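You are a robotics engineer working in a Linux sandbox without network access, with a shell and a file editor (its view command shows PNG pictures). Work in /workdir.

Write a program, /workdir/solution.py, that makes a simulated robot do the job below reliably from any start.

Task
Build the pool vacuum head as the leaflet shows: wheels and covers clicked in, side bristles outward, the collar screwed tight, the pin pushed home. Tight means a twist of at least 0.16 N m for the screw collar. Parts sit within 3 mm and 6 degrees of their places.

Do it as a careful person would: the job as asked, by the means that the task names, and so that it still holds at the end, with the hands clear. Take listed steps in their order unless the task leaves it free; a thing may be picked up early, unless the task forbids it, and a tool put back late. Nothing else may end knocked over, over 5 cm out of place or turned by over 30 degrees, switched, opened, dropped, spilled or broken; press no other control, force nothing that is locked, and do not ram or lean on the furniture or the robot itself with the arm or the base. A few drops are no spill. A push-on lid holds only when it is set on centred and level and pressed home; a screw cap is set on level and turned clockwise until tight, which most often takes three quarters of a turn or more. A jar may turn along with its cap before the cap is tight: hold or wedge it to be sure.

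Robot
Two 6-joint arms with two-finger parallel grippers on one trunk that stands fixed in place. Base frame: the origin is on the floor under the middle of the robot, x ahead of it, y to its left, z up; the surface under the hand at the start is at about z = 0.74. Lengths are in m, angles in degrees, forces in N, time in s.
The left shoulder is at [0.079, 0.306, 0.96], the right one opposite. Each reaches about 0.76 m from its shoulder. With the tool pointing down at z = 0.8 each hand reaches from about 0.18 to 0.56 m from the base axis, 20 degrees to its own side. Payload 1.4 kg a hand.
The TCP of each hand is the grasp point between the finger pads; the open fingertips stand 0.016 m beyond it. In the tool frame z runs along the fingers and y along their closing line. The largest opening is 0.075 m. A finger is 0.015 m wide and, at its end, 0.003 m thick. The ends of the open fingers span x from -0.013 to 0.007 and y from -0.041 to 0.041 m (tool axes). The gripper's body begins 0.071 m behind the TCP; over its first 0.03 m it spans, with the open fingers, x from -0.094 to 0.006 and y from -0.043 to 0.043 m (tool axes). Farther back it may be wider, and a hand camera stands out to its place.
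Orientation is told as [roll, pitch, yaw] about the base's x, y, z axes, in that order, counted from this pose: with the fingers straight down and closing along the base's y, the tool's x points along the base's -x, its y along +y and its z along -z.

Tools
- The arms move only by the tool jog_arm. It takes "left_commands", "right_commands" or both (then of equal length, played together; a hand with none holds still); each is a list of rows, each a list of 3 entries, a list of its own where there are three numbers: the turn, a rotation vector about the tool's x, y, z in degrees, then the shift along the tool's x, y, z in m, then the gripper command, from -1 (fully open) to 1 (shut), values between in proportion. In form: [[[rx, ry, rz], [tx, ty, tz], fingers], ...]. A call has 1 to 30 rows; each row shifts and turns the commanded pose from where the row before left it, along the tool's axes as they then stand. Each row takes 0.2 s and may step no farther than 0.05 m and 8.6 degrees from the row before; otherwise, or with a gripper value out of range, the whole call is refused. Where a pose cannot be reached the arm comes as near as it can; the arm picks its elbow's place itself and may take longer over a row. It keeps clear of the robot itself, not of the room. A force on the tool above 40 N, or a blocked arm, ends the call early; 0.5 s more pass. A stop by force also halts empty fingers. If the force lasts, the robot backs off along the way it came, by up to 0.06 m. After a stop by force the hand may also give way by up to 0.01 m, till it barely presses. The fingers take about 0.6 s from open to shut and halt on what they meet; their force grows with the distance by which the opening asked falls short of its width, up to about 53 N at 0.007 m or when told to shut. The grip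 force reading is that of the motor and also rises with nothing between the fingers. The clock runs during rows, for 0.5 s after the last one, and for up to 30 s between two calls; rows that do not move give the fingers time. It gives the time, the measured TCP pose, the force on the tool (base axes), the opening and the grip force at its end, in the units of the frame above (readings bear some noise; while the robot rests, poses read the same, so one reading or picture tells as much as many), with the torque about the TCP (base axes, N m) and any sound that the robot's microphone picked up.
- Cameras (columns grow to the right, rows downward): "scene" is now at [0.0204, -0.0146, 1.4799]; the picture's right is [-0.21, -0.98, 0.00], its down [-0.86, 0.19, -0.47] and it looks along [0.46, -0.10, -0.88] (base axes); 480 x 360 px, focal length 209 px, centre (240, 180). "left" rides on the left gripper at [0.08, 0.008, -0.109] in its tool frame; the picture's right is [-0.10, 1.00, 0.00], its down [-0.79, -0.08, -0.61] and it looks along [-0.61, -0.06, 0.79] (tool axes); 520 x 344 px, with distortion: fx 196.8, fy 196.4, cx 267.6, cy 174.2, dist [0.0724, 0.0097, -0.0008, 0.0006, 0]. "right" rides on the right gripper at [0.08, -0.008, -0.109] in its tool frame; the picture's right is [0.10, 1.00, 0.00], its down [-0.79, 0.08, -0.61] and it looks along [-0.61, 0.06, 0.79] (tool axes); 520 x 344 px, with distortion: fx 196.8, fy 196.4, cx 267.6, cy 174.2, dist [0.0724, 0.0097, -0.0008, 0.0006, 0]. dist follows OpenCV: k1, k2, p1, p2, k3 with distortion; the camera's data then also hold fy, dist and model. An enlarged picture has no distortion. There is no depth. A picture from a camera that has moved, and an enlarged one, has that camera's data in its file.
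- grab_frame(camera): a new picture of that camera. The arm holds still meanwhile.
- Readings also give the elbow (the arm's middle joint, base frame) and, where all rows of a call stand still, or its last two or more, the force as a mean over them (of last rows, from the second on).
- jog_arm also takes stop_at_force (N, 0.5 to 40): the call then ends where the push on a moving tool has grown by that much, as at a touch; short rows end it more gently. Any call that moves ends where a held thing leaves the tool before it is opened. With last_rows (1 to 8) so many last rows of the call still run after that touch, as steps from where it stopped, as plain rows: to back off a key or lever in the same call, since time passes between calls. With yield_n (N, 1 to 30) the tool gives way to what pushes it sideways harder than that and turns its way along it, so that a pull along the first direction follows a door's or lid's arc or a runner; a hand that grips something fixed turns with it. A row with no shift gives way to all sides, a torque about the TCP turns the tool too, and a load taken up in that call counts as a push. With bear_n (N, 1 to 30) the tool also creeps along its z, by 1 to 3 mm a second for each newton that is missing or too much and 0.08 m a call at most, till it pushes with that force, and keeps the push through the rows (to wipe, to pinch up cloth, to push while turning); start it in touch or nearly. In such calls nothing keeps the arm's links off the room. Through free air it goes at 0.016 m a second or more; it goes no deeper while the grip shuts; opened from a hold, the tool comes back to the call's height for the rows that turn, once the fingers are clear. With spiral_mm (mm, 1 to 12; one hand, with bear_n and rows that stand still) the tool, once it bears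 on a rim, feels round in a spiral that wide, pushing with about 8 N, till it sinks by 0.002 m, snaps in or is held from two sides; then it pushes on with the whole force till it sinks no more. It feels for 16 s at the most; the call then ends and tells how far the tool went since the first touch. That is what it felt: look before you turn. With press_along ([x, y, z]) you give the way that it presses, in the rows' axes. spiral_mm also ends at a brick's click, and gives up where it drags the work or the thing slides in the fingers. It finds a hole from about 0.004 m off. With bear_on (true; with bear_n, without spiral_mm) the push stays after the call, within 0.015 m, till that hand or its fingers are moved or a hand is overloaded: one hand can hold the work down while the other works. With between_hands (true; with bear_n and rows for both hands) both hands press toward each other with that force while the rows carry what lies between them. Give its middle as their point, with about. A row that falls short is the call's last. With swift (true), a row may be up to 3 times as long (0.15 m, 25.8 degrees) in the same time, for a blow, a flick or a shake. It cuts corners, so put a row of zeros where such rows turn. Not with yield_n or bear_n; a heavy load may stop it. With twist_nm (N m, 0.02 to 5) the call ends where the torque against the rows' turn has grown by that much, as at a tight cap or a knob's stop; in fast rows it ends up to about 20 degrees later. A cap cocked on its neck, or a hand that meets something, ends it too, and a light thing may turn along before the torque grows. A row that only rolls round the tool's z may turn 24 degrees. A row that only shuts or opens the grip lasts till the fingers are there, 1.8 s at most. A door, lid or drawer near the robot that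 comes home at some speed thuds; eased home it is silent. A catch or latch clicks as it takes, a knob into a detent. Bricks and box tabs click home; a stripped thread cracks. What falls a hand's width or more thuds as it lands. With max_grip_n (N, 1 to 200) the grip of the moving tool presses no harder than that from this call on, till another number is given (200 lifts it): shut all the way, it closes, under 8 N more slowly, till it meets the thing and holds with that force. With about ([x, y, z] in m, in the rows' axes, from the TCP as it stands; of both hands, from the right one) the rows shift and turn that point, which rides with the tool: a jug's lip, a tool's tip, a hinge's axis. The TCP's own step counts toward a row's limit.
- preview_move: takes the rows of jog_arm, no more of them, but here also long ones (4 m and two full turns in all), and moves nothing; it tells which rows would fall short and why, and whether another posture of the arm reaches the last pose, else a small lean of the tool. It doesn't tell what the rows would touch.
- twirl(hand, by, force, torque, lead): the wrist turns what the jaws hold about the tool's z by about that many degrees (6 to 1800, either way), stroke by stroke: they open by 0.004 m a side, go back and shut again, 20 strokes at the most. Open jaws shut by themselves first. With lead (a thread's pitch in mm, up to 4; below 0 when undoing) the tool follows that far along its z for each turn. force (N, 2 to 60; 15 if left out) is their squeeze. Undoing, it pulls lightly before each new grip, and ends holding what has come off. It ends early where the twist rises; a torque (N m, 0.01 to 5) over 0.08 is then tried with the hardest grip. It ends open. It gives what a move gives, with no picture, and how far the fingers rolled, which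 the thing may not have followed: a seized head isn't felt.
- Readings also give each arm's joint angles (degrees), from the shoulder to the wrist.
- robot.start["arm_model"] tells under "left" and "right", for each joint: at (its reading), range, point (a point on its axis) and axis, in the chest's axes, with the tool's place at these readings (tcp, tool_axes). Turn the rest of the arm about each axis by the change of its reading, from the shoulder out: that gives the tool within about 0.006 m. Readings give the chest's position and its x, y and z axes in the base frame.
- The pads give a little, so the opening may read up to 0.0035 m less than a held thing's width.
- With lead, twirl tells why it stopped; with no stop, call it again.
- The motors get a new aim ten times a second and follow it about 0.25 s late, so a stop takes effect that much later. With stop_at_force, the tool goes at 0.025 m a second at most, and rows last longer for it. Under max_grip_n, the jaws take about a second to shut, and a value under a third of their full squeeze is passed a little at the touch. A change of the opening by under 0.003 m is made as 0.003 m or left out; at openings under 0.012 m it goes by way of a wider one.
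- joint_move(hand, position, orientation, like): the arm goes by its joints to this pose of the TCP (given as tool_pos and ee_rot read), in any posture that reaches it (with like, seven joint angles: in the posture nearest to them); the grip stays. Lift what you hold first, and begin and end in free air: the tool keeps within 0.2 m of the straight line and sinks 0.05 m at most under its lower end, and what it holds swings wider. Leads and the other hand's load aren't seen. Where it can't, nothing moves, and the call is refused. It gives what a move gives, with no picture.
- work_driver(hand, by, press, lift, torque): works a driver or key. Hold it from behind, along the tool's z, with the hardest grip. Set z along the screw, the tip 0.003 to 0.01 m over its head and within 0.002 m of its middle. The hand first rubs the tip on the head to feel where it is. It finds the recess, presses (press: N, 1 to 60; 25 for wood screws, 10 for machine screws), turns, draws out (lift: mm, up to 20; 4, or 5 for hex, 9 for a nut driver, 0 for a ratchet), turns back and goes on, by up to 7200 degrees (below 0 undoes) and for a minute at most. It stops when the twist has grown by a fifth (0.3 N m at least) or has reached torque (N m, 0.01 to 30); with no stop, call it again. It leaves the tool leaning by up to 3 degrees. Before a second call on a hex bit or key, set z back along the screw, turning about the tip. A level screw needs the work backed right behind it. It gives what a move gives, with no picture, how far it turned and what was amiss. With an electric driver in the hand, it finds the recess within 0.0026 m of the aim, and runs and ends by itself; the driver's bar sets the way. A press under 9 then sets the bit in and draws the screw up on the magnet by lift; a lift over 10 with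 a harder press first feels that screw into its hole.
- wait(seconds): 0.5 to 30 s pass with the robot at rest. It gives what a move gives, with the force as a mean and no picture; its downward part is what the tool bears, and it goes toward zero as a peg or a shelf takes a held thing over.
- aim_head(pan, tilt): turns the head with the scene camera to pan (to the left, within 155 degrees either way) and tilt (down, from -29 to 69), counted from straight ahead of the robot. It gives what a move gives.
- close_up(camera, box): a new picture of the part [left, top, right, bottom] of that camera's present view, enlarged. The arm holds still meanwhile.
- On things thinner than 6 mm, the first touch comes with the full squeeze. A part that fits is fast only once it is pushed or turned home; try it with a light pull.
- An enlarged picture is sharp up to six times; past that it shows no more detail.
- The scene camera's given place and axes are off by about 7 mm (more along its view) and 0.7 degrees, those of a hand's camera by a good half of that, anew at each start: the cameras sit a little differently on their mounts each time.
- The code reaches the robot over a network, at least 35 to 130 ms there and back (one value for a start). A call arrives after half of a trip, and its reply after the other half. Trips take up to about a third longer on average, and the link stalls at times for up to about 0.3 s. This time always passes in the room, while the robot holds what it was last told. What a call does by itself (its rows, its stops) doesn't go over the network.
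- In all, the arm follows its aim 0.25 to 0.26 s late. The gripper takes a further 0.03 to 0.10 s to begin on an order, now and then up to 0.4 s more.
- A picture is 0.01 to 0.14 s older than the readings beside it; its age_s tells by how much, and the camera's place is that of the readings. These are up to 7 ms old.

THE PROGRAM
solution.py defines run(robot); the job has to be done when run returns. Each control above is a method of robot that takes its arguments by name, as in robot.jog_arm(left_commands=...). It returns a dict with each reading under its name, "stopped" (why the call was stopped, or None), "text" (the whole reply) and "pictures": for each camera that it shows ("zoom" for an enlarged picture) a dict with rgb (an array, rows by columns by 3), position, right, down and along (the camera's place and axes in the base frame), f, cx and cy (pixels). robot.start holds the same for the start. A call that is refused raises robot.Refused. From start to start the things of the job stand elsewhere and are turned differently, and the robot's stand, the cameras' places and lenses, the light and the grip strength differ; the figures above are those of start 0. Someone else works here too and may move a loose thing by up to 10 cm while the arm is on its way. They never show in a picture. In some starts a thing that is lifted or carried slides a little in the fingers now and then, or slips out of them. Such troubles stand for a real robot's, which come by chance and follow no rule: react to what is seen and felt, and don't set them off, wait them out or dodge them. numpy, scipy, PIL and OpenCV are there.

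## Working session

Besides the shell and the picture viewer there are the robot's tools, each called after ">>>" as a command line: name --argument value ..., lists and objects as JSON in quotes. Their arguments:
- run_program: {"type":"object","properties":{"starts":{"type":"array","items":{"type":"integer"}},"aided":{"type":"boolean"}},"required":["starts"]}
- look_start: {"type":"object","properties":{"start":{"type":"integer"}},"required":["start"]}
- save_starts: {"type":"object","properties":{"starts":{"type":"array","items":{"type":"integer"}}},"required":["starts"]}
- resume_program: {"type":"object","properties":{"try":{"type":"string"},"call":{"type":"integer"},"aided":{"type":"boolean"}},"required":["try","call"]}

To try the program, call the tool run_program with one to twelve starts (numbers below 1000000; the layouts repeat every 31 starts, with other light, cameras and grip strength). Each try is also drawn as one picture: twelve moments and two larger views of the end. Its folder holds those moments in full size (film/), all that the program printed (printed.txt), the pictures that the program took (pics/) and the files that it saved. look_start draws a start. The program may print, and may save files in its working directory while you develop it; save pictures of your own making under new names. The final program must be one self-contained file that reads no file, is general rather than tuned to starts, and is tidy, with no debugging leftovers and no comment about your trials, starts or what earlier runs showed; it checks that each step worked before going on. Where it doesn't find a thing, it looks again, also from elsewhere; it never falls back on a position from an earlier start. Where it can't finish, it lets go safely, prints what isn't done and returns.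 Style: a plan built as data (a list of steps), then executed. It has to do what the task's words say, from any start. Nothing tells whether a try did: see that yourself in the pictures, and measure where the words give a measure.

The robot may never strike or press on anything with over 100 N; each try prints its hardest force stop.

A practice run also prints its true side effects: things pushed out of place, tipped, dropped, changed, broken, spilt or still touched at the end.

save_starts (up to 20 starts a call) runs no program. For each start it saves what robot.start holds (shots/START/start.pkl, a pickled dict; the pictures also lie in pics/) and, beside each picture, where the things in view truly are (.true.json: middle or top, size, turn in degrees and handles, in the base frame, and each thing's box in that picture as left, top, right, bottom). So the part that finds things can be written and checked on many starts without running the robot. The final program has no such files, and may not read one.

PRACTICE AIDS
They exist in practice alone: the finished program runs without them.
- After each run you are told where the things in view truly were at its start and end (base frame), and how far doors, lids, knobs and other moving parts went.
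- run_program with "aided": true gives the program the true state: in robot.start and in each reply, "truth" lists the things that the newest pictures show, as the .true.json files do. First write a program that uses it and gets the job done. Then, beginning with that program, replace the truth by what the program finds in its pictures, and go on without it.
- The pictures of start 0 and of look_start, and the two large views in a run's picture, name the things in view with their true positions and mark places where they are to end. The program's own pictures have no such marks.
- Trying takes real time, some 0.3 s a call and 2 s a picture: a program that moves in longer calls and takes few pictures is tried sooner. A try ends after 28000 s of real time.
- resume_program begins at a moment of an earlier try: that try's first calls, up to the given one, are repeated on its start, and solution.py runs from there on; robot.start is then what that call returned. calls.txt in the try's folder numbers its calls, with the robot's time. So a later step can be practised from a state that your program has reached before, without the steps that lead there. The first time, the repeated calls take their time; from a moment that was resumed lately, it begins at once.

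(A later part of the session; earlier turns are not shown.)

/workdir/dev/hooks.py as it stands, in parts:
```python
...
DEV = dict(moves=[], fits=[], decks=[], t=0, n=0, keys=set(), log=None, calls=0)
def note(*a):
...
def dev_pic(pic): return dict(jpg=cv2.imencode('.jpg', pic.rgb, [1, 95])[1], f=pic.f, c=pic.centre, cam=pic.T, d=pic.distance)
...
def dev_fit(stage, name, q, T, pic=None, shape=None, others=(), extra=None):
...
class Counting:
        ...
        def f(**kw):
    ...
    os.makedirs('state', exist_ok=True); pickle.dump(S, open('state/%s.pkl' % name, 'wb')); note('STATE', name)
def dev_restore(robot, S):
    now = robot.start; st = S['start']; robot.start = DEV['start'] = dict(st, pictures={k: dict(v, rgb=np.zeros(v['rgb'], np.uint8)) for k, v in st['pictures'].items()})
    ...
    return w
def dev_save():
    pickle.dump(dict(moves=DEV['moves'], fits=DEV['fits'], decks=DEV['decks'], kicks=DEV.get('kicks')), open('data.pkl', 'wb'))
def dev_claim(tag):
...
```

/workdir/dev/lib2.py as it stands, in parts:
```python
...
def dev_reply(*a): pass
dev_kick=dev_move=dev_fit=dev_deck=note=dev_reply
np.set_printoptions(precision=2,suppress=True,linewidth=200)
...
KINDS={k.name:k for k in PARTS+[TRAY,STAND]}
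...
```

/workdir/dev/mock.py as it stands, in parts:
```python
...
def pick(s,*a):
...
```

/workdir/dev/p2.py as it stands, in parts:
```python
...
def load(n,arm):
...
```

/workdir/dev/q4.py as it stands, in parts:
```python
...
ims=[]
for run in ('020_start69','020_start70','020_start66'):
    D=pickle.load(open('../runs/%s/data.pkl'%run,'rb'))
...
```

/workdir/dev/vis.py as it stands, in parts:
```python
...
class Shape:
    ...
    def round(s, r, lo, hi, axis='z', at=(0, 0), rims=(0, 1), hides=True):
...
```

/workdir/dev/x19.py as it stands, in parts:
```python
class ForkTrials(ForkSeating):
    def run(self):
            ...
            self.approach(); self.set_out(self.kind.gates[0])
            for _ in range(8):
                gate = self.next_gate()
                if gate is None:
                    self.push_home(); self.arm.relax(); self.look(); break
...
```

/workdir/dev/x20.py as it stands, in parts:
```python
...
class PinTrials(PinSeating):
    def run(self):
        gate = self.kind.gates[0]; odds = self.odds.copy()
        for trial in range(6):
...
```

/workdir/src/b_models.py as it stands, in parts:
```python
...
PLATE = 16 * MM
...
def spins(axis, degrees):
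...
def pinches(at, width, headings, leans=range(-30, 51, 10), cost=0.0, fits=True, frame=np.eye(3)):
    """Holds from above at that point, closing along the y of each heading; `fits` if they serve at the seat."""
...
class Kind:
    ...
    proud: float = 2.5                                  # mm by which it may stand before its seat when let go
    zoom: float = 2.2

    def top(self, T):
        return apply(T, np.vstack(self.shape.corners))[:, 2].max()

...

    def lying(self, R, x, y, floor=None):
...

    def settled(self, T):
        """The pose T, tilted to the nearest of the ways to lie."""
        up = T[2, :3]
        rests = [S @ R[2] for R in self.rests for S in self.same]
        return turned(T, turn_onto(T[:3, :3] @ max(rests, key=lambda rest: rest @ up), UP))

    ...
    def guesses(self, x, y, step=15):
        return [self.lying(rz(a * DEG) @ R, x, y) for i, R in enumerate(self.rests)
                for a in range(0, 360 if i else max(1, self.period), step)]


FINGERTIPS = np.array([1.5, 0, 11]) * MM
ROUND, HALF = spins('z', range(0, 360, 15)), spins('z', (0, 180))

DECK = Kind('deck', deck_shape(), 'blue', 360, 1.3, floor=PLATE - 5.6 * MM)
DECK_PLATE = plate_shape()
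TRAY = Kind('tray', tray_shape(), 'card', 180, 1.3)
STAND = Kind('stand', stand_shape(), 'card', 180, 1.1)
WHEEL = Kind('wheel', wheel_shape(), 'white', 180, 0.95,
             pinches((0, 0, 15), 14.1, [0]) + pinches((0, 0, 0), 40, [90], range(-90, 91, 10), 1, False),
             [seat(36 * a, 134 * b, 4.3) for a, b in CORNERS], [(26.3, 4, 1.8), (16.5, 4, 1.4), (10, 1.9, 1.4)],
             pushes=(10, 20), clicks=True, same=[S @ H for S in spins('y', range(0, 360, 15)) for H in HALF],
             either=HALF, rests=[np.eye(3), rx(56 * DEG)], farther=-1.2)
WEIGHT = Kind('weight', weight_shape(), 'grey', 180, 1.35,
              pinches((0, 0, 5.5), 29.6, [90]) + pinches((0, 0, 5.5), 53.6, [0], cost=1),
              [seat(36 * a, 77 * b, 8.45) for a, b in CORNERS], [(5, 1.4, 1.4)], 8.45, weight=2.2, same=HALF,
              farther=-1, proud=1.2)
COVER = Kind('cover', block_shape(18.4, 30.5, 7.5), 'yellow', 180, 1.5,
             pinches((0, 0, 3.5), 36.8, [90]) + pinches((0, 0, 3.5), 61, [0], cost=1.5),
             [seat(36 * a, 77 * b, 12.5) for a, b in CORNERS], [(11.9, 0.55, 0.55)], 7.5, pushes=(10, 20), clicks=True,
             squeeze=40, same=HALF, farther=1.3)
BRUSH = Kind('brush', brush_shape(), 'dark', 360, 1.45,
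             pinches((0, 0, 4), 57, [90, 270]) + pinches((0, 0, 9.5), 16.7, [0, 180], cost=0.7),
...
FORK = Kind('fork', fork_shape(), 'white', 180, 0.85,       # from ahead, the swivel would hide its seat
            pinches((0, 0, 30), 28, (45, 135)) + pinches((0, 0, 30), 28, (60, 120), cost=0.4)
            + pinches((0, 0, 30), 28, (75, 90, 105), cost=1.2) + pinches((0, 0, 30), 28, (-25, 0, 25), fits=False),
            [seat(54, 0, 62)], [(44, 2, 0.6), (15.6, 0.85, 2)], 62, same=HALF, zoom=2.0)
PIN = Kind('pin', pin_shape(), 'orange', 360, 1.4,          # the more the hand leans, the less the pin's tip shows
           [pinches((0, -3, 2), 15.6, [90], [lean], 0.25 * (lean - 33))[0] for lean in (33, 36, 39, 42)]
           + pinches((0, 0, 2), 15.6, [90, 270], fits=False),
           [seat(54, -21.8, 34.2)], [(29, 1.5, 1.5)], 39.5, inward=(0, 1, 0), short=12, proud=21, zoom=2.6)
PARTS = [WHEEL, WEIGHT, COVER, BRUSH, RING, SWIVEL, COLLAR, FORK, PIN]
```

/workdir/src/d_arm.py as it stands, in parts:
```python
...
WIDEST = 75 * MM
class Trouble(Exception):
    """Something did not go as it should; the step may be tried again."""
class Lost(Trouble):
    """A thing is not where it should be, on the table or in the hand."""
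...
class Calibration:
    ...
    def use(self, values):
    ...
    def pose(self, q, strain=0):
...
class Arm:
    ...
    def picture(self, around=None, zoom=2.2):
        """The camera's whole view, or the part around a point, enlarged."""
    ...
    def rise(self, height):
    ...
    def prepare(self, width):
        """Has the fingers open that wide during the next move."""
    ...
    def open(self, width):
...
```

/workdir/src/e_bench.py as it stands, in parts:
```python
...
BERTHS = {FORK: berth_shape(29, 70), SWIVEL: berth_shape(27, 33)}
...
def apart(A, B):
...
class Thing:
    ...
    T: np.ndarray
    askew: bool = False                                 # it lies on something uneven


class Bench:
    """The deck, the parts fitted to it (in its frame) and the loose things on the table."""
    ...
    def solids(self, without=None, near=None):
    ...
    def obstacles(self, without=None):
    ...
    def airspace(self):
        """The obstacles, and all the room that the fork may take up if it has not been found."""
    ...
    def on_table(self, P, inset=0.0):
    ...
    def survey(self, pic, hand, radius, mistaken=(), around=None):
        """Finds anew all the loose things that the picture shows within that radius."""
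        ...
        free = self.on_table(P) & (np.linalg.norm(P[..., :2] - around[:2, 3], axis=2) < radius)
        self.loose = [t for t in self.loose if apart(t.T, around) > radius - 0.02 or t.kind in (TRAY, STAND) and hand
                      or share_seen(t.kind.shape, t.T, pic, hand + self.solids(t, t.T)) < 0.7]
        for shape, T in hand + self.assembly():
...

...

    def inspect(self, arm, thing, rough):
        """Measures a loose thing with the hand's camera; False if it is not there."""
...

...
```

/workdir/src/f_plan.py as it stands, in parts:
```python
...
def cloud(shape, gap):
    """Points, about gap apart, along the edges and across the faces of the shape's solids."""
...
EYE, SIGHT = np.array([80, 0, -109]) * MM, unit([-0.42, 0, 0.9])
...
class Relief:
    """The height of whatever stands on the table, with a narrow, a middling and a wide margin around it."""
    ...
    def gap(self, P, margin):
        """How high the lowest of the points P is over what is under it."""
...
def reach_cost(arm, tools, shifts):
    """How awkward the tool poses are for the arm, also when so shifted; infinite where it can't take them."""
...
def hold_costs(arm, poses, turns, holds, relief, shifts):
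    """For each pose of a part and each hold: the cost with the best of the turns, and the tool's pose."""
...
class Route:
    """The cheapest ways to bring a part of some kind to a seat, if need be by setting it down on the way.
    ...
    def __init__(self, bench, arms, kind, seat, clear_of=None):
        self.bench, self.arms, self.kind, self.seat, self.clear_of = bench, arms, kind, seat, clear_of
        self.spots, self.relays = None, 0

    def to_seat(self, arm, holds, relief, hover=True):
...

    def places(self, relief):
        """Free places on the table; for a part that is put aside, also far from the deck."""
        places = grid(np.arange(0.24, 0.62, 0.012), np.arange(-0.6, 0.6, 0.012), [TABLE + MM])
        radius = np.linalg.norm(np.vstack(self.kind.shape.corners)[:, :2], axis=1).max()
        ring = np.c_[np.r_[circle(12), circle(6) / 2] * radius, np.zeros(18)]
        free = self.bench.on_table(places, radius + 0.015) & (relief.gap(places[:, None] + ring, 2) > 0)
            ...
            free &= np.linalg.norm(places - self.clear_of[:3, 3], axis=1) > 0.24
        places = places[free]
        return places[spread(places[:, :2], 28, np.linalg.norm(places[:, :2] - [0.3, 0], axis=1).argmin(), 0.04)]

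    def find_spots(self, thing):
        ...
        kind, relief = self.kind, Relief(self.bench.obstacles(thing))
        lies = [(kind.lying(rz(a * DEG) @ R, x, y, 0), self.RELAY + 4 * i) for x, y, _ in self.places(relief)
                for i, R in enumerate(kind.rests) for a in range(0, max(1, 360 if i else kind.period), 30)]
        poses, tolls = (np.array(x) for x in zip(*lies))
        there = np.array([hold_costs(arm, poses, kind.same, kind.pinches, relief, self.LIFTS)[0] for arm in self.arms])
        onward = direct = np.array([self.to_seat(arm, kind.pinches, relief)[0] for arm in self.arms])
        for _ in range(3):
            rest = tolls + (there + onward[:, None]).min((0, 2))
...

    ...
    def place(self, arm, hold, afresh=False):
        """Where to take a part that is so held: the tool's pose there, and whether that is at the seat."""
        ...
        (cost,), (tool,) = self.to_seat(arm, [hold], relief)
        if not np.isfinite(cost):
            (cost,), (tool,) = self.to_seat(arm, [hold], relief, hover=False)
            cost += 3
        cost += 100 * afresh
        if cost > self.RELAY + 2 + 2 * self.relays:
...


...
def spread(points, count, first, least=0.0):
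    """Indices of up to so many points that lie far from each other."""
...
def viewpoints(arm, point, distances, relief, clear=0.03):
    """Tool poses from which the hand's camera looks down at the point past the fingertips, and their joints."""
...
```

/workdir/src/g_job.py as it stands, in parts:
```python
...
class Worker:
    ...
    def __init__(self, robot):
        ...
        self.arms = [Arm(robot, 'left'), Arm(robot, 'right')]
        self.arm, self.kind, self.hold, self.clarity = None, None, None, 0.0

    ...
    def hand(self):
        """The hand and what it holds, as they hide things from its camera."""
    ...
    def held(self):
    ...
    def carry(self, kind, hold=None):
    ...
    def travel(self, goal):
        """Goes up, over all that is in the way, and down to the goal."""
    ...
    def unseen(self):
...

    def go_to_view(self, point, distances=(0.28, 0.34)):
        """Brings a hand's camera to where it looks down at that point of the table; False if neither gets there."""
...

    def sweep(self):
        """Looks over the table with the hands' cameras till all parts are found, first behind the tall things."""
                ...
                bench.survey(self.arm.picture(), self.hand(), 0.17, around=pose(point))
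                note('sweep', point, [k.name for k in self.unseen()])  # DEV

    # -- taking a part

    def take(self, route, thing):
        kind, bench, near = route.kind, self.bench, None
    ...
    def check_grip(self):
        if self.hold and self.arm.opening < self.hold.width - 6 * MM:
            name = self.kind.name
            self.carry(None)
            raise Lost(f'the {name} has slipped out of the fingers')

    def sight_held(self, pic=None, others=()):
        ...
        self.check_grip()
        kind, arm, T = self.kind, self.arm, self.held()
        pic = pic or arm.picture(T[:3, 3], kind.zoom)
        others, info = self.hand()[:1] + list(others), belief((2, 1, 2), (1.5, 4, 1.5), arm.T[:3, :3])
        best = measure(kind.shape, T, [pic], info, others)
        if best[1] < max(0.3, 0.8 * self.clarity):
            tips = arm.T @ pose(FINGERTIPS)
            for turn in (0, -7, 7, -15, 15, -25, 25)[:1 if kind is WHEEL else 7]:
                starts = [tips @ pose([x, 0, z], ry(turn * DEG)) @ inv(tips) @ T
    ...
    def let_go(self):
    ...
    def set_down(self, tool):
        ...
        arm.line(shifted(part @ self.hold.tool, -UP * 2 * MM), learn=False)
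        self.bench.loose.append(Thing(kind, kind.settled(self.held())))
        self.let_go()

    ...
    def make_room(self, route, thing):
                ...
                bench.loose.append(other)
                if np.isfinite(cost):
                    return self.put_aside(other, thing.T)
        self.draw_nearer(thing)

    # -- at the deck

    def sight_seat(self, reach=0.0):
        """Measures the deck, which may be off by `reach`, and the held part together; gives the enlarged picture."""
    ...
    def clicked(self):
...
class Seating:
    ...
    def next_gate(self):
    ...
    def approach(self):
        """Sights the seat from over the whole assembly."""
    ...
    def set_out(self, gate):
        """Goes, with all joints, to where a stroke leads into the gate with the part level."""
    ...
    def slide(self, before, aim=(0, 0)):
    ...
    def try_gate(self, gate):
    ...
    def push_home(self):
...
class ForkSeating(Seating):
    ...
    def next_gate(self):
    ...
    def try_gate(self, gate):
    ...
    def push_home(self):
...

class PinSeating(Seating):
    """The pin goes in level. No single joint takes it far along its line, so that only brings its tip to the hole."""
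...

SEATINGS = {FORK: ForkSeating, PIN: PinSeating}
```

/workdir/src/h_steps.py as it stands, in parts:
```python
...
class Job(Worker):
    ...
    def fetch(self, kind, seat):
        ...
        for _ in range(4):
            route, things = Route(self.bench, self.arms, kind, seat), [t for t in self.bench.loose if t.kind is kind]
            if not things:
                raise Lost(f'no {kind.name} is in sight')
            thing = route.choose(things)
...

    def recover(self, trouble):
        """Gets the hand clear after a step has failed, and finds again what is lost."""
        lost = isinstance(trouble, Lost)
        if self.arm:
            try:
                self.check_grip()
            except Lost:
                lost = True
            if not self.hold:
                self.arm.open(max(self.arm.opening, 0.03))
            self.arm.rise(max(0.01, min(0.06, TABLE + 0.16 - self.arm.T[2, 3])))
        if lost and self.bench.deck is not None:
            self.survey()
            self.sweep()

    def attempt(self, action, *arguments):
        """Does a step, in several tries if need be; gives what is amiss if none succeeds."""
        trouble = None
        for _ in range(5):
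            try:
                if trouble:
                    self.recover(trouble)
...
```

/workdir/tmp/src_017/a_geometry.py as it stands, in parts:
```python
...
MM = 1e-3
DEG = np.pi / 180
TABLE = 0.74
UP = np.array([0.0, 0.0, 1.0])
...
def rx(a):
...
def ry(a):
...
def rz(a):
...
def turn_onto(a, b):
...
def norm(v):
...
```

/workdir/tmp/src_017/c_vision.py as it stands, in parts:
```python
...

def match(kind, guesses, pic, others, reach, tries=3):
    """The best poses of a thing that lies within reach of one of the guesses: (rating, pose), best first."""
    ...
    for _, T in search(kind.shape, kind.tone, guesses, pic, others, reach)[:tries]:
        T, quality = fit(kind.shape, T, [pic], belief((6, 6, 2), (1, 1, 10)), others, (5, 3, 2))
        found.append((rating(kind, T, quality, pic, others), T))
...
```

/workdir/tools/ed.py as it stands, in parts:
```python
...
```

View /workdir/tmp/m.png

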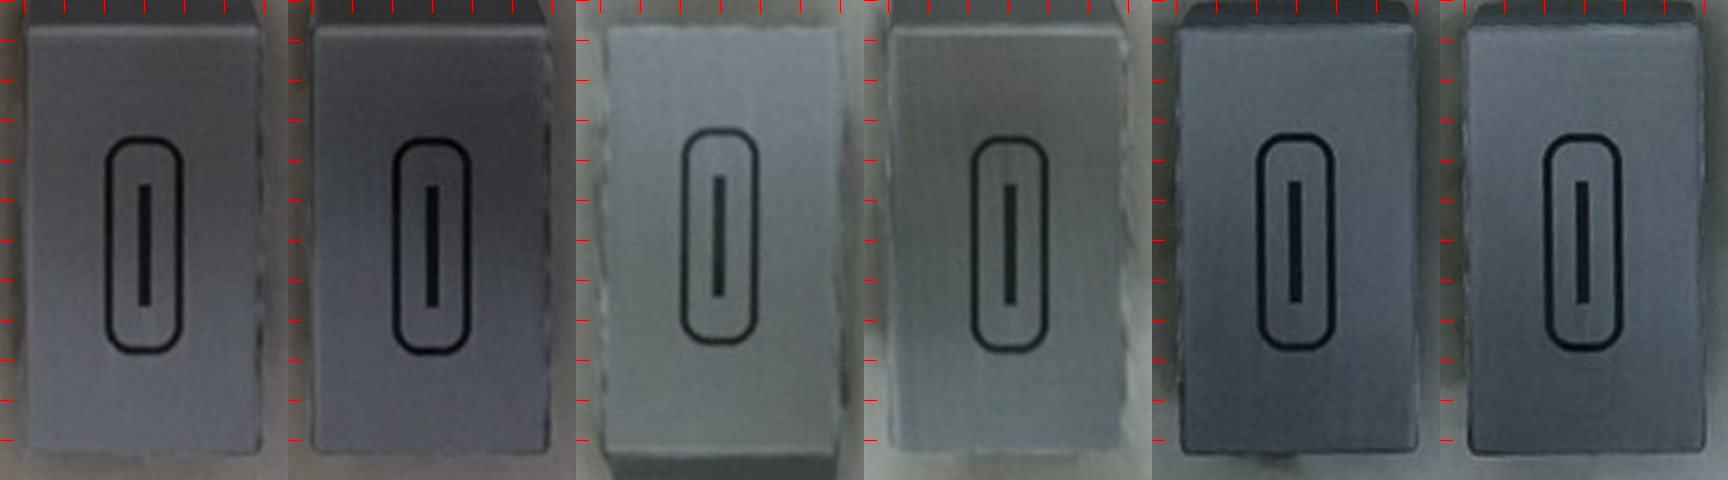

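```bash
cd /workdir && cp -r src tmp/src_020 && cd tools && cat > /tmp/e1.py <<'E'
from ed import *
# ---- models
sub(B,'''    def settled(self, T):
        """The pose T, tilted to the nearest of the ways to lie."""
        up = T[2, :3]
        rests = [S @ R[2] for R in self.rests for S in self.same]
''','''    def settled(self, T):
        """The pose T, tilted to the nearest of the ways to lie."""
        up = T[2, :3]
        rests = [S @ R[2] for R in self.rests for S in self.same] + [*np.eye(3), *-np.eye(3)]
''')
sub(B,'''                for a in range(0, 360 if i else max(1, self.period), step)]
''','''                for a in range(0, 360 if i else max(1, self.period), step)]

    def tumbles(self):
        """Rotations that cover all the ways in which it may have fallen."""
        ups = []
        for up in map(unit, grid(*[[1e-6, -1, 1, -0.4, 0.4]] * 3)[1:]):
            if all(up @ S @ other < 0.96 for other in ups for S in self.same):
                ups.append(up)
        return [rz(a * DEG) @ turn_onto(up, UP) for up in ups for a in range(0, 360, 18)]

    def attitudes(self):
        """More ways to set it down: tilted, so that it falls upright, or on its side, halfway to that."""
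        x, y, z = np.ptp(np.vstack(self.shape.corners), axis=0)
        tilt = min(20, np.arctan(min(x, y) / z) / 2 / DEG)
        tilts = (tilt, -tilt)[:1 + (self.period == 360)]
        return spins('x', tilts) + spins('y', tilts) + spins('x' if x > y else 'y', (90, 90 + tilt / 2))

    def rolled_pinches(self):
        """Holds from all round, by which it is righted after a fall."""
        widths = {h: p.width for p in self.pinches for h in (0, 90, 180, 270) if abs(rz(h * DEG)[:, 1] @ p.tool[:3, 1]) > 0.99}
        middle = (0, 0, 30 * (self is FORK))
        return [p for h, width in widths.items() if h < (self.period or 90)
                for p in pinches(middle, width / MM, [h], range(-180, 180, 12), 1.5, False)]
''')
sub(B,"[(44, 2, 0.6), (15.6, 0.85, 2)]","[(44, 2, 0.35), (15.6, 0.35, 2)]")
# ---- vision
sub(C,'''def match(kind, guesses, pic, others, reach, tries=3):''','''def match(kind, guesses, pic, others, reach, tries=3, info=belief((6, 6, 2), (1, 1, 10))):''')
sub(C,"fit(kind.shape, T, [pic], belief((6, 6, 2), (1, 1, 10)), others, (5, 3, 2))","fit(kind.shape, T, [pic], info, others, (5, 3, 2))")
# ---- bench
sub(E,'''        self.loose = [t for t in self.loose if apart(t.T, around) > radius - 0.02 or t.kind in (TRAY, STAND) and hand
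''','''        self.loose = [t for t in self.loose if apart(t.T, around) > radius - 0.02 or t.askew
                      or t.kind in (TRAY, STAND) and hand
''')
sub(E,'''    def inspect(self, arm, thing, rough):''','''    def match_fallen(self, kind, pic, u, hand):
        """The best poses of a part that lies in any way, on the table or on the deck, about that pixel."""
        over_deck = (abs(apply(inv(self.deck), pic.on_plane(u, UP * (TABLE + PLATE + 0.015)))[:2]) < [0.075, 0.18]).all()
        rests = [kind.lying(R, 0, 0, (PLATE + 3 * MM) * over_deck) for R in kind.tumbles()]
        guesses = [pose(pic.on_plane(u, T[:3, 3]), T[:3, :3]) for T in rests]
        others = hand + [(t.kind.shape, t.T) for t in self.loose if t.kind in BERTHS]
        return match(kind, guesses, pic, others, 0.04 if kind is FORK else 0.022, 8, belief(7, 10))

    def suspects(self, kind, pic, hand):
        """The places at which the picture may show a fallen part, the likeliest first."""
        free = self.on_table(pic.ground(TABLE + 0.015))
        fitted = [(t.kind.shape, self.deck @ t.T) for t in self.fitted if t.kind.tone == kind.tone]
        for shape, T in hand + fitted + [(t.kind.shape, t.T) for t in self.loose if t.kind in PARTS]:
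            free &= cv2.dilate(pic.cover(shape, T), np.ones((5, 5))) == 0
        found = [self.match_fallen(kind, pic, u, hand)[0] for u in blobs(pic, kind, free.astype(np.float32), 6)]
        note('suspects', [(round(s, 2), np.round(T[:3, 3] * 1e3).tolist()) for s, T in found])  # DEV
        return [T for score, T in sorted(found, key=lambda f: -f[0])
                if score > 0.7 * kind.plain and not self.accounted_for(kind, T)]

    def accounted_for(self, kind, T):
        known = [(t.kind, t.T) for t in self.loose] + [(t.kind, self.deck @ t.T) for t in self.fitted]
        return any(k.tone == kind.tone and norm((T - M)[:3, 3]) < 12 * MM for k, M in known)

    def identify(self, kind, point, views):
        """Measures a fallen part in whole and enlarged pictures from several sides; False if it is not there."""
        others, pics = self.solids(near=pose(point)), [close for _, close in views]

        def fitted(T):
            T = fit(kind.shape, T, pics, belief(10, 10), others, (8, 5, 3, 2))[0]
            T, quality = measure(kind.shape, T, pics, belief(10, 10), others)
            return np.mean([rating(kind, T, quality, pic, others) for pic in pics]), T

        def evidence(T):
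            return sum(len(visible(kind.shape, T, pic, others)[0])
                       * (likeness(kind.shape, kind.tone, T, pic, others)[0, 0, 0] - 0.3) for pic in pics)
        starts = [T for wide, _ in views for _, T in self.match_fallen(kind, wide, wide.project(point), [])[:4]]
        score, T = max(map(fitted, starts), key=lambda f: f[0])
        T = max((fitted(T @ pose(R=R))[1] for R in spins('x', (0, 180)) + spins('y', [180])), key=evidence)
        for pic in pics: dev_fit('fallen', kind.name, score, T, pic, kind.shape, others)  # DEV
        if score < 0.75 * kind.plain or self.accounted_for(kind, T):
            return False
        self.loose.append(Thing(kind, T, askew=True))
        return True

    def inspect(self, arm, thing, rough):''')
sub(E,"askew: bool = False                                 # it lies on something uneven","askew: bool = False                                 # it does not lie in its usual way")
# ---- plan
sub(F,'''        self.spots, self.relays = None, 0
''','''        self.spots, self.relays, self.holds, self.rests = None, 0, kind.pinches, kind.rests
        if any(t.askew and t.kind is kind for t in bench.loose):
            self.widen()

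    def widen(self):
        """Takes in the ways to right a part."""
        kind = self.kind
        self.spots, self.holds, self.rests = None, kind.pinches + kind.rolled_pinches(), [*kind.rests, *kind.attitudes()]
''')
sub(F,'''        lies = [(kind.lying(rz(a * DEG) @ R, x, y, 0), self.RELAY + 4 * i) for x, y, _ in self.places(relief)
                for i, R in enumerate(kind.rests) for a in range(0, max(1, 360 if i else kind.period), 30)]
''','''        places = self.places(relief)
        lies = [(kind.lying(rz(a * DEG) @ R, x, y, 0), self.RELAY + 4 * bool(i)) for i, R in enumerate(self.rests)
                for x, y, _ in places[:28 if i < len(kind.rests) else 12]
                for a in range(0, max(1, 360 if i else kind.period), 30)]
''')
sub(F,"hold_costs(arm, poses, kind.same, kind.pinches, relief, self.LIFTS)[0] for arm","hold_costs(arm, poses, kind.same, self.holds, relief, self.LIFTS)[0] for arm")
sub(F,"np.array([self.to_seat(arm, kind.pinches, relief)[0] for arm","np.array([self.to_seat(arm, self.holds, relief)[0] for arm")
sub(F,"kind.same, kind.pinches, relief, self.LIFTS)\n            onward = self.spots[2][i] if self.spots else self.to_seat(arm, kind.pinches, relief)[0]\n            for c, hold, tool in zip(cost[0] + onward, kind.pinches, tools[0]):",
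      "kind.same, self.holds, relief, self.LIFTS)\n            onward = self.spots[2][i] if self.spots else self.to_seat(arm, self.holds, relief)[0]\n            for c, hold, tool in zip(cost[0] + onward, self.holds, tools[0]):")
sub(F,'''        if not np.isfinite(cost):
            raise Trouble('there is no place within reach for it')
        return tool, True
''','''        if np.isfinite(cost):
            return tool, True
        if self.rests is not self.kind.rests:
            raise Trouble('there is no place within reach for it')
        self.widen()
        return self.place(arm, hold, afresh)
''')
# ---- worker
sub(G,"self.arm, self.kind, self.hold, self.clarity = None, None, None, 0.0","self.arm, self.kind, self.hold, self.clarity, self.fallen = None, None, None, 0.0, None")
between(G,'    def go_to_view(','    def sweep(','''    def go_to_view(self, point, distances=(0.28, 0.34), unlike=()):
        """Brings a hand's camera to where it looks down at that point of the table, from another side than in those
        pictures; False if neither gets there."""
        point, relief, options = np.r_[point[:2], TABLE], Relief(self.bench.airspace()), []
        for arm in [self.arm] if self.hold else self.arms:
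            tools = viewpoints(arm, point, distances, relief)[0]
            rays = tools[:, :3, :3] @ SIGHT
            costs = 8 * (1 + rays[:, 2]) + reach_cost(arm, tools, [0 * UP]) / 2 + (arm is not self.arm)
            for pic in unlike:
                costs += 30 * np.maximum(0, rays @ unit(point - pic.T[:3, 3]) - 0.78) + 2 * (arm is not self.arm)
            options += [(cost, arm, tool) for cost, tool in zip(costs, tools) if np.isfinite(cost)]
        if options:
            _, arm, tool = min(options, key=lambda o: o[0])
            self.use(arm)
            arm.prepare(WIDEST) if not self.hold else None
            self.travel(tool)
        return bool(options)

    def find_fallen(self, kind, around):
        """Looks there for a part that may lie in any way and on anything."""
        if self.go_to_view(around):
            for T in self.bench.suspects(kind, self.arm.picture(), self.hand())[:2]:
                views = []
                for _ in range(3):
                    if self.go_to_view(T[:3, 3], (0.21, 0.25, 0.3), [wide for wide, _ in views]):
                        views.append((self.arm.picture(), self.arm.picture(T[:3, 3], 2.0 if kind is FORK else 2.8)))
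                dev_views(self, kind, T, views)  # DEV
                if views and self.bench.identify(kind, T[:3, 3], views):
                    return

''')
sub(G,'''            arm.prepare(WIDEST) if not self.hold else None
''','''            if not self.hold:
                arm.prepare(WIDEST)
''')
sub(G,'''                note('sweep', point, [k.name for k in self.unseen()])  # DEV
''','''                note('sweep', point, [k.name for k in self.unseen()])  # DEV
        for point in [bench.middle + [0, 0.1, 0], bench.middle - [0, 0.1, 0]] + places:
            for kind in self.unseen():
                self.find_fallen(kind, point)
''')
sub(G,'''            name = self.kind.name
            self.carry(None)
            raise Lost(f'the {name} has slipped out of the fingers')
''','''            self.fallen = self.kind, self.held()[:3, 3]
            self.carry(None)
            raise Lost(f'the {self.fallen[0].name} has slipped out of the fingers')
''')
sub(G,'''        kind, arm, T = self.kind, self.arm, self.held()
        pic = pic or arm.picture(T[:3, 3], kind.zoom)
        others, info = self.hand()[:1] + list(others), belief((2, 1, 2), (1.5, 4, 1.5), arm.T[:3, :3])
        best = measure(kind.shape, T, [pic], info, others)
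        if best[1] < max(0.3, 0.8 * self.clarity):
            tips = arm.T @ pose(FINGERTIPS)
''','''        kind, arm, T, tips = self.kind, self.arm, self.held(), self.arm.T @ pose(FINGERTIPS)
        pic = pic or arm.picture(T[:3, 3], kind.zoom)
        others, info = self.hand()[:1] + list(others), belief((2, 1, 2), (1.5, 4, 1.5), arm.T[:3, :3])
        line = self.hold.tool[:3, 1]
        square = turn_onto((line * (abs(line) > 0.17)) @ self.hold.tool[:3, :3], [0, 1, 0])
        best = measure(kind.shape, T, [pic], info, others, tips @ pose(R=square) @ inv(tips) @ T)
        if best[1] < max(0.3, 0.8 * self.clarity):
''')
sub(G,'''        self.bench.loose.append(Thing(kind, kind.settled(self.held())))
''','''        T = kind.settled(self.held())
        self.bench.loose.append(Thing(kind, kind.lying(T[:3, :3], *T[:2, 3], 0), askew=T[2, 2] < 0.2 and kind is not WHEEL))
''')
between(G,'    def run(self):\n        self.approach()','class PinSeating','''    def through(self):
        return self.next_gate() is None or self.worker.clicked()

    def run(self):
        self.approach()
        try:
            self.set_out(self.kind.gates[0])
            for _ in range(self.kind.tries):
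                if not self.through():
                    self.try_gate(self.next_gate())
            if not self.through():
                raise Trouble(f'the {self.kind.name} does not go in')
            self.push_home()
        except Trouble:
            self.worker.check_grip()
            self.slide(self.kind.gates[0][0] + 10)
            raise
        self.worker.check_grip()
        self.bench.fitted.append(Thing(self.kind, self.seated))
        self.worker.let_go()


''')
sub(G,"SEATINGS = {FORK: ForkSeating, PIN: PinSeating}","SEATINGS = {PIN: PinSeating}")
sub(B,"    zoom: float = 2.2\n","    zoom: float = 2.2\n    tries: int = 12                                     # at its gates, before it is taken afresh\n")
sub(B,"62, same=HALF, zoom=2.0)","62, same=HALF, zoom=2.0, tries=24)")
# ---- steps
sub(H,'''            route, things = Route(self.bench, self.arms, kind, seat), [t for t in self.bench.loose if t.kind is kind]
''','''            route, things = Route(self.bench, self.arms, kind, seat), [t for t in self.bench.loose if t.kind is kind]
            things = [t for t in things if t.askew] or things
''')
between(H,'    def recover(','    def attempt(','''    def recover(self, trouble):
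        """Gets the hand clear after a step has failed, and finds again what is lost."""
        if self.arm:
            with suppress(Lost):
                self.check_grip()
            with suppress(Halted):
                if not self.hold:
                    self.arm.open(max(self.arm.opening, 0.03))
                self.arm.rise(max(0.01, min(0.06, TABLE + 0.16 - self.arm.T[2, 3])))
        fallen, self.fallen = self.fallen, None
        if fallen and trouble:
            self.find_fallen(*fallen)
        if trouble and self.bench.deck is not None and (self.unseen() or isinstance(trouble, Lost) and not fallen):
            self.survey()
            self.sweep()

''')
sub(H,"        for _ in range(5):\n            try:\n                if trouble:","        for _ in range(8):\n            try:\n                if trouble:")
E
PYTHONPATH=. python /tmp/e1.py && cd ../dev && sed -i 's/^dev_kick=dev_move=/dev_views=dev_kick=dev_move=/' lib2.py && cat >> hooks.py <<'E'
def dev_views(w, kind, T, views):
    b = w.bench
    DEV.setdefault('views', []).append(dict(t=DEV['t'], name=kind.name, T=T, views=[[dev_pic(p) for p in v] for v in views], deck=b.deck, middle=b.middle, truth=DEV.get('truth'),
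        fitted=[(t.kind.name, t.T) for t in b.fitted], loose=[(t.kind.name, t.T) for t in b.loose]))
_suspects = Bench.suspects
def suspects(b, kind, pic, hand):
    DEV.setdefault('wides', []).append(dict(t=DEV['t'], name=kind.name, pic=dev_pic(pic), tool=hand[0][1], w=DEV['w'].arm.opening, deck=b.deck, middle=b.middle, truth=DEV.get('truth'),
        fitted=[(t.kind.name, t.T) for t in b.fitted], loose=[(t.kind.name, t.T) for t in b.loose]))
    return _suspects(b, kind, pic, hand)
Bench.suspects = suspects
E
sed -i "s/kicks=DEV.get('kicks'))/kicks=DEV.get('kicks'), views=DEV.get('views'), wides=DEV.get('wides'))/" hooks.py && cat > q5.py <<'E'
from lib2 import *
for k in PARTS: print(k.name,len(k.tumbles()),len(k.attitudes()),len(k.pinches),len(k.rolled_pinches()),sorted({round(p.width*1e3,1) for p in k.rolled_pinches()}))
E
python q5.py
```

```text
wheel 100 4 28 60 [14.1, 40.0]
weight 760 4 18 60 [29.6, 53.6]
cover 760 4 18 60 [36.8, 61.0]
brush 1480 6 36 120 [16.7, 57.0]
ring 180 4 10 30 [43.0]
swivel 180 4 9 30 [38.4]
collar 180 4 6 30 [55.0]
fork 760 4 90 60 [28.0]
pin 1480 6 22 60 [15.6]
```

```bash
cd /workdir/tools && cat > /tmp/e2.py <<'E'
from ed import *
sub(E,'''            return sum(len(visible(kind.shape, T, pic, others)[0])
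                       * (likeness(kind.shape, kind.tone, T, pic, others)[0, 0, 0] - 0.3) for pic in pics)
''','''            """Counts edges that are there against those that are not; in doubt the part is upright."""
            return sum(len(visible(kind.shape, T, pic, others)[0]) * (
                likeness(kind.shape, kind.tone, T, pic, others)[0, 0, 0] - 0.3 + 0.008 * T[2, 2]) for pic in pics)
''')
sub(E,'''        T = max((fitted(T @ pose(R=R))[1] for R in spins('x', (0, 180)) + spins('y', [180])), key=evidence)
''','''        turned_over = [T @ pose(R=R) for R in spins('x', [180]) + spins('y', range(0, 360, 90 if kind is PIN else 180))]
        T = max((fitted(T)[1] for T in turned_over), key=evidence)
''')
E
PYTHONPATH=. python /tmp/e2.py && cd ../dev && cat > q6.py <<'E'
"""feasibility of righting fallen parts"""
exec(open('lib2.py').read())
src=open('hooks.py').read(); DEV={}; exec(src[src.index('def dev_restore'):src.index('def dev_save')])
class Rb: start=None; Refused=KeyError
rng=np.random.default_rng(0)
kind=KINDS[sys.argv[1]]
for run in ('020_start69','020_start70','020_start66'):
  for name,R0 in (('side',ry(90*DEG)),('end',rx(90*DEG)),('down',rx(np.pi))):
    out=[];t0=time.time()
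    for k in range(int(sys.argv[2])):
        w=dev_restore(Rb(),pickle.load(open('../runs/%s/state/00.pkl'%run,'rb'))); b=w.bench
        old=[t for t in b.loose if t.kind is kind][0]; b.loose.remove(old); rel=Relief(b.obstacles())
        for _ in range(200):
            f=rng.random(); p=old.T[:2,3]*f+b.deck[:2,3]*(1-f)+rng.normal(0,.03,2); T=kind.lying(rz(rng.random()*7)@R0,*p,0)
            P=apply(T,cloud(kind.shape,4*MM))*[1,1,0]+UP*(TABLE+MM)
            if rel.gap(P,0)>0: break
        th=Thing(kind,T,True); b.loose.append(th); seq=''
        route=Route(b,w.arms,kind,kind.seats[0])
        for n in range(6):
            c,arm,hold,tool=route.pick(th)
            if not np.isfinite(c): seq+='X'; break
            b.loose.remove(th); tool,at=route.place(arm,hold)
            if at: seq+='.'; break
            T=kind.settled(tool@inv(hold.tool)); th=Thing(kind,kind.lying(T[:3,:3],*T[:2,3],0),T[2,2]<.2); b.loose.append(th); seq+='u' if T[2,2]>.5 else 's' if T[2,2]>-.5 else 'd'
        out.append(seq)
    print(run,name,out,'%.1f s each'%((time.time()-t0)/len(out)),flush=True)
E
export OMP_NUM_THREADS=1; (timeout 550 python q6.py weight 5 &  timeout 550 python q6.py fork 2 | sed 's/^/fork /'; wait)
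```

```text
020_start69 side ['su.', 'su.', 'X', 'u.', 'u.'] 2.6 s each
020_start69 end ['u.', '.', '.', 'u.', 'u.'] 1.6 s each
020_start69 down ['su.', 'X', 'X', 'su.', 'su.'] 2.6 s each
020_start70 side ['su.', 'su.', 'su.', 'su.', 'X'] 2.2 s each
020_start70 end ['.', 'u.', '.', 'X', 'u.'] 1.4 s each
020_start70 down ['su.', 'su.', 'su.', 'su.', 'su.'] 2.7 s each
020_start66 side ['su.', 'su.', 'su.', 'su.', 'u.'] 3.5 s each
020_start66 end ['u.', 'u.', 'u.', 'u.', '.'] 3.3 s each
fork 020_start69 side ['su.', 'su.'] 7.1 s each
fork 020_start69 end ['X', 'X'] 5.0 s each
fork 020_start69 down ['su.', 'su.'] 4.8 s each
fork 020_start70 side ['u.', 'su.'] 6.8 s each
fork 020_start70 end ['X', 'X'] 6.5 s each
fork 020_start70 down ['su.', 'su.'] 5.5 s each
fork 020_start66 side ['X', 'X'] 7.8 s each
fork 020_start66 end ['X', 'X'] 7.2 s each
fork 020_start66 down ['su.', 'su.'] 6.1 s each
020_start66 down ['su.', 'su.', 'su.', 'X', 'su.'] 3.4 s each
```

```bash
cd /workdir/tools && cat > /tmp/e3.py <<'E'
from ed import *
sub(B,"spins('x' if x > y else 'y', (90, 90 + tilt / 2))","spins('x' if x > y else 'y', (90, 90 + tilt / 2)) + spins('y' if x > y else 'x', [90])")
sub(F,"        radius = np.linalg.norm(np.vstack(self.kind.shape.corners)[:, :2], axis=1).max()\n","        radius = max(np.linalg.norm(np.vstack(self.kind.shape.corners) @ R[:2].T, axis=1).max() for R in self.rests)\n")
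E
PYTHONPATH=. python /tmp/e3.py && cd ../dev && python - <<'E'
s=open('q6.py').read()
s=s.replace("seq+='X'; break","""seq+='X'; rl=Relief(b.obstacles(th)); seq+='(%d,%d free %.1f crowded %.1f rest %.1f)'%(*(th.T[:2,3]*1e3),min(hold_costs(a,[th.T],kind.same,route.holds,Relief([]),route.LIFTS)[0].min() for a in w.arms),min(hold_costs(a,[th.T],kind.same,route.holds,rl,route.LIFTS)[0].min() for a in w.arms),route.spots[1].min()); break""")
open('q6.py','w').write(s)
E
export OMP_NUM_THREADS=1; (timeout 550 python q6.py weight 5 &  timeout 550 python q6.py fork 2 | sed 's/^/fork /'; wait)
```

```text
fork 020_start69 side ['X(521,-205 free 1.5 crowded 1.5 rest 7.6)', 'X(549,-209 free 1.9 crowded 1.9 rest 7.6)'] 0.5 s each
fork 020_start69 end ['X(514,-213 free 1.7 crowded 1.9 rest 7.6)', 'X(567,-185 free 2.4 crowded 2.4 rest 7.6)'] 0.4 s each
fork 020_start69 down ['X(508,-215 free 1.5 crowded 1.5 rest 7.6)', 'X(512,-218 free 1.5 crowded 1.5 rest 7.6)'] 0.4 s each
fork 020_start70 side ['u.', 'X(581,-157 free 2.5 crowded 2.5 rest 6.0)'] 0.5 s each
fork 020_start70 end ['X(548,-199 free 2.1 crowded 2.1 rest 6.0)', 'X(557,-187 free 2.5 crowded 2.5 rest 6.0)'] 0.5 s each
fork 020_start70 down ['X(556,-133 free 2.1 crowded 2.1 rest 6.0)', 'X(574,-191 free 2.1 crowded 2.1 rest 6.0)'] 0.5 s each
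fork 020_start66 side ['X(596,-239 free 1.9 crowded inf rest 4.9)', 'X(621,-242 free 2.5 crowded inf rest 4.9)'] 0.8 s each
fork 020_start66 end ['X(601,-233 free 1.9 crowded inf rest 4.9)', 's.'] 0.7 s each
fork 020_start66 down ['su.', 'su.'] 0.8 s each
020_start69 side ['su.', 'su.', 'X(377,383 free 1.5 crowded inf rest 4.0)', 'u.', 'u.'] 2.5 s each
020_start69 end ['u.', '.', '.', 'u.', 'u.'] 1.7 s each
020_start69 down ['s.', 's.', 's.', 'su.', 'su.'] 2.7 s each
020_start70 side ['su.', 'su.', 'su.', 'su.', 'X(463,440 free 1.5 crowded inf rest 4.1)'] 2.8 s each
020_start70 end ['.', 's.', '.', 's.', 'u.'] 1.7 s each
020_start70 down ['su.', 's.', 'su.', 's.', 's.'] 2.8 s each
020_start66 side ['su.', 'su.', 'su.', 'su.', 'u.'] 3.7 s each
020_start66 end ['u.', 'u.', 'u.', 'u.', '.'] 3.6 s each
020_start66 down ['s.', 'su.', 's.', 's.', 'su.'] 3.6 s each
```

```bash
cd /workdir/tools && cat > /tmp/e4.py <<'E'
from ed import *
between(B,'    def rolled_pinches(self):','FINGERTIPS =','''    def rolled_pinches(self):
        """Holds from all round, by which it is righted after a fall."""
        widths = {h: p.width / MM for p in self.pinches for h in range(0, self.period or 90, 90)
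                  if abs(rz(h * DEG)[:, 1] @ p.tool[:3, 1]) > 0.99}
        middle, leans = (0, 0, 30 * (self is FORK)), range(-180, 180, 12)
        height = np.ptp(np.vstack(self.shape.corners)[:, 2]) / MM
        holds = [p for h, width in widths.items() for p in pinches(middle, width, [h], leans, 1.5, False)]
        return holds + pinches(middle, height, [0], leans[::2], 2.5, False, rx(90 * DEG)) * (10 < height < 30)


''')
sub(F,"    def places(self, relief):","    def places(self, relief, R):")
sub(F,'''"""Free places on the table; for a part that is put aside, also far from the deck."""''','''"""Free places on the table for a part that lies so; for one that is put aside, also far from there."""''')
sub(F,"        radius = max(np.linalg.norm(np.vstack(self.kind.shape.corners) @ R[:2].T, axis=1).max() for R in self.rests)\n","        radius = np.linalg.norm(np.vstack(self.kind.shape.corners) @ R[:2].T, axis=1).max()\n")
sub(F,'''        places = places[free]
        return places[spread(places[:, :2], 28, np.linalg.norm(places[:, :2] - [0.3, 0], axis=1).argmin(), 0.04)]
''','''        places = places[free, :2]
        return places[spread(places, 28, np.linalg.norm(places - [0.3, 0], axis=1).argmin(), 0.04)] if free.any() else []
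''')
sub(F,'''        places = self.places(relief)
''','')
sub(F,"for x, y, _ in places[:28 if i < len(kind.rests) else 12]","for x, y in self.places(relief, R)[:28 if i < len(kind.rests) else 16]")
sub(F,'''        poses, tolls = (np.array(x) for x in zip(*lies))
''','''        if not lies:
            raise Trouble('there is no free place on the table')
        poses, tolls = (np.array(x) for x in zip(*lies))
''')
E
PYTHONPATH=. python /tmp/e4.py && cd ../dev && python - <<'E'
s=open('q6.py').read()
s=s.replace("old=[t for","b.loose=[t for t in b.loose if t.kind not in PARTS[:PARTS.index(kind)]]; old=[t for")
open('q6.py','w').write(s)
E
export OMP_NUM_THREADS=1; (timeout 550 python q6.py weight 5 &  (timeout 550 python q6.py fork 2 | sed 's/^/fork /'); wait)
```

```text
Traceback (most recent call last):
  File "/workdir/dev/q6.py", line 18, in <module>
    route=Route(b,w.arms,kind,kind.seats[0])
  File "/workdir/dev/../src/f_plan.py", line 109, in __init__
    self.widen()
    ~~~~~~~~~~^^
  File "/workdir/dev/../src/f_plan.py", line 114, in widen
    self.spots, self.holds, self.rests = None, kind.pinches + kind.rolled_pinches(), [*kind.rests, *kind.attitudes()]
                                                              ~~~~~~~~~~~~~~~~~~~^^
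  File "/workdir/dev/../src/b_models.py", line 263, in rolled_pinches
    return holds + pinches(middle, height, [0], leans[::2], 2.5, False, rx(90 * DEG)) * (10 < height < 30)
                   ~~~~~~~~~~~~~~~~~~~~~~~~~~~~~~~~~~~~~~~~~~~~~~~~~~~~~~~~~~~~~~~~~~~^~~~~~~~~~~~~~~~~~~~
TypeError: can't multiply sequence by non-int of type 'numpy.bool'
Traceback (most recent call last):
  File "/workdir/dev/q6.py", line 18, in <module>
    route=Route(b,w.arms,kind,kind.seats[0])
  File "/workdir/dev/../src/f_plan.py", line 109, in __init__
    self.widen()
    ~~~~~~~~~~^^
  File "/workdir/dev/../src/f_plan.py", line 114, in widen
    self.spots, self.holds, self.rests = None, kind.pinches + kind.rolled_pinches(), [*kind.rests, *kind.attitudes()]
                                                              ~~~~~~~~~~~~~~~~~~~^^
  File "/workdir/dev/../src/b_models.py", line 263, in rolled_pinches
    return holds + pinches(middle, height, [0], leans[::2], 2.5, False, rx(90 * DEG)) * (10 < height < 30)
                   ~~~~~~~~~~~~~~~~~~~~~~~~~~~~~~~~~~~~~~~~~~~~~~~~~~~~~~~~~~~~~~~~~~~^~~~~~~~~~~~~~~~~~~~
TypeError: can't multiply sequence by non-int of type 'numpy.bool'
```

```bash
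cd /workdir/dev; export OMP_NUM_THREADS=1; ( (for k in cover swivel pin; do timeout 250 python q6.py $k 1 | cut -c12- | sed "s/^/$k /"; done) &  (for k in brush collar; do timeout 280 python q6.py $k 1 | cut -c12- | sed "s/^/$k /"; done); wait) | sort
```

```text
Traceback (most recent call last):
  File "/workdir/dev/q6.py", line 18, in <module>
    route=Route(b,w.arms,kind,kind.seats[0])
  File "/workdir/dev/../src/f_plan.py", line 109, in __init__
    self.widen()
    ~~~~~~~~~~^^
  File "/workdir/dev/../src/f_plan.py", line 114, in widen
    self.spots, self.holds, self.rests = None, kind.pinches + kind.rolled_pinches(), [*kind.rests, *kind.attitudes()]
                                                              ~~~~~~~~~~~~~~~~~~~^^
  File "/workdir/dev/../src/b_models.py", line 263, in rolled_pinches
    return holds + pinches(middle, height, [0], leans[::2], 2.5, False, rx(90 * DEG)) * (10 < height < 30)
                   ~~~~~~~~~~~~~~~~~~~~~~~~~~~~~~~~~~~~~~~~~~~~~~~~~~~~~~~~~~~~~~~~~~~^~~~~~~~~~~~~~~~~~~~
TypeError: can't multiply sequence by non-int of type 'numpy.bool'
Traceback (most recent call last):
  File "/workdir/dev/q6.py", line 18, in <module>
    route=Route(b,w.arms,kind,kind.seats[0])
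  File "/workdir/dev/../src/f_plan.py", line 109, in __init__
    self.widen()
    ~~~~~~~~~~^^
  File "/workdir/dev/../src/f_plan.py", line 114, in widen
    self.spots, self.holds, self.rests = None, kind.pinches + kind.rolled_pinches(), [*kind.rests, *kind.attitudes()]
                                                              ~~~~~~~~~~~~~~~~~~~^^
  File "/workdir/dev/../src/b_models.py", line 263, in rolled_pinches
    return holds + pinches(middle, height, [0], leans[::2], 2.5, False, rx(90 * DEG)) * (10 < height < 30)
                   ~~~~~~~~~~~~~~~~~~~~~~~~~~~~~~~~~~~~~~~~~~~~~~~~~~~~~~~~~~~~~~~~~~~^~~~~~~~~~~~~~~~~~~~
TypeError: can't multiply sequence by non-int of type 'numpy.bool'
Traceback (most recent call last):
  File "/workdir/dev/q6.py", line 18, in <module>
    route=Route(b,w.arms,kind,kind.seats[0])
  File "/workdir/dev/../src/f_plan.py", line 109, in __init__
    self.widen()
    ~~~~~~~~~~^^
  File "/workdir/dev/../src/f_plan.py", line 114, in widen
    self.spots, self.holds, self.rests = None, kind.pinches + kind.rolled_pinches(), [*kind.rests, *kind.attitudes()]
                                                              ~~~~~~~~~~~~~~~~~~~^^
  File "/workdir/dev/../src/b_models.py", line 263, in rolled_pinches
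    return holds + pinches(middle, height, [0], leans[::2], 2.5, False, rx(90 * DEG)) * (10 < height < 30)
                   ~~~~~~~~~~~~~~~~~~~~~~~~~~~~~~~~~~~~~~~~~~~~~~~~~~~~~~~~~~~~~~~~~~~^~~~~~~~~~~~~~~~~~~~
TypeError: can't multiply sequence by non-int of type 'numpy.bool'
Traceback (most recent call last):
  File "/workdir/dev/q6.py", line 18, in <module>
    route=Route(b,w.arms,kind,kind.seats[0])
  File "/workdir/dev/../src/f_plan.py", line 109, in __init__
    self.widen()
    ~~~~~~~~~~^^
  File "/workdir/dev/../src/f_plan.py", line 114, in widen
    self.spots, self.holds, self.rests = None, kind.pinches + kind.rolled_pinches(), [*kind.rests, *kind.attitudes()]
                                                              ~~~~~~~~~~~~~~~~~~~^^
  File "/workdir/dev/../src/b_models.py", line 263, in rolled_pinches
    return holds + pinches(middle, height, [0], leans[::2], 2.5, False, rx(90 * DEG)) * (10 < height < 30)
                   ~~~~~~~~~~~~~~~~~~~~~~~~~~~~~~~~~~~~~~~~~~~~~~~~~~~~~~~~~~~~~~~~~~~^~~~~~~~~~~~~~~~~~~~
TypeError: can't multiply sequence by non-int of type 'numpy.bool'
Traceback (most recent call last):
  File "/workdir/dev/q6.py", line 18, in <module>
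    route=Route(b,w.arms,kind,kind.seats[0])
  File "/workdir/dev/../src/f_plan.py", line 109, in __init__
    self.widen()
    ~~~~~~~~~~^^
  File "/workdir/dev/../src/f_plan.py", line 114, in widen
    self.spots, self.holds, self.rests = None, kind.pinches + kind.rolled_pinches(), [*kind.rests, *kind.attitudes()]
                                                              ~~~~~~~~~~~~~~~~~~~^^
  File "/workdir/dev/../src/b_models.py", line 263, in rolled_pinches
    return holds + pinches(middle, height, [0], leans[::2], 2.5, False, rx(90 * DEG)) * (10 < height < 30)
                   ~~~~~~~~~~~~~~~~~~~~~~~~~~~~~~~~~~~~~~~~~~~~~~~~~~~~~~~~~~~~~~~~~~~^~~~~~~~~~~~~~~~~~~~
TypeError: can't multiply sequence by non-int of type 'numpy.bool'
```

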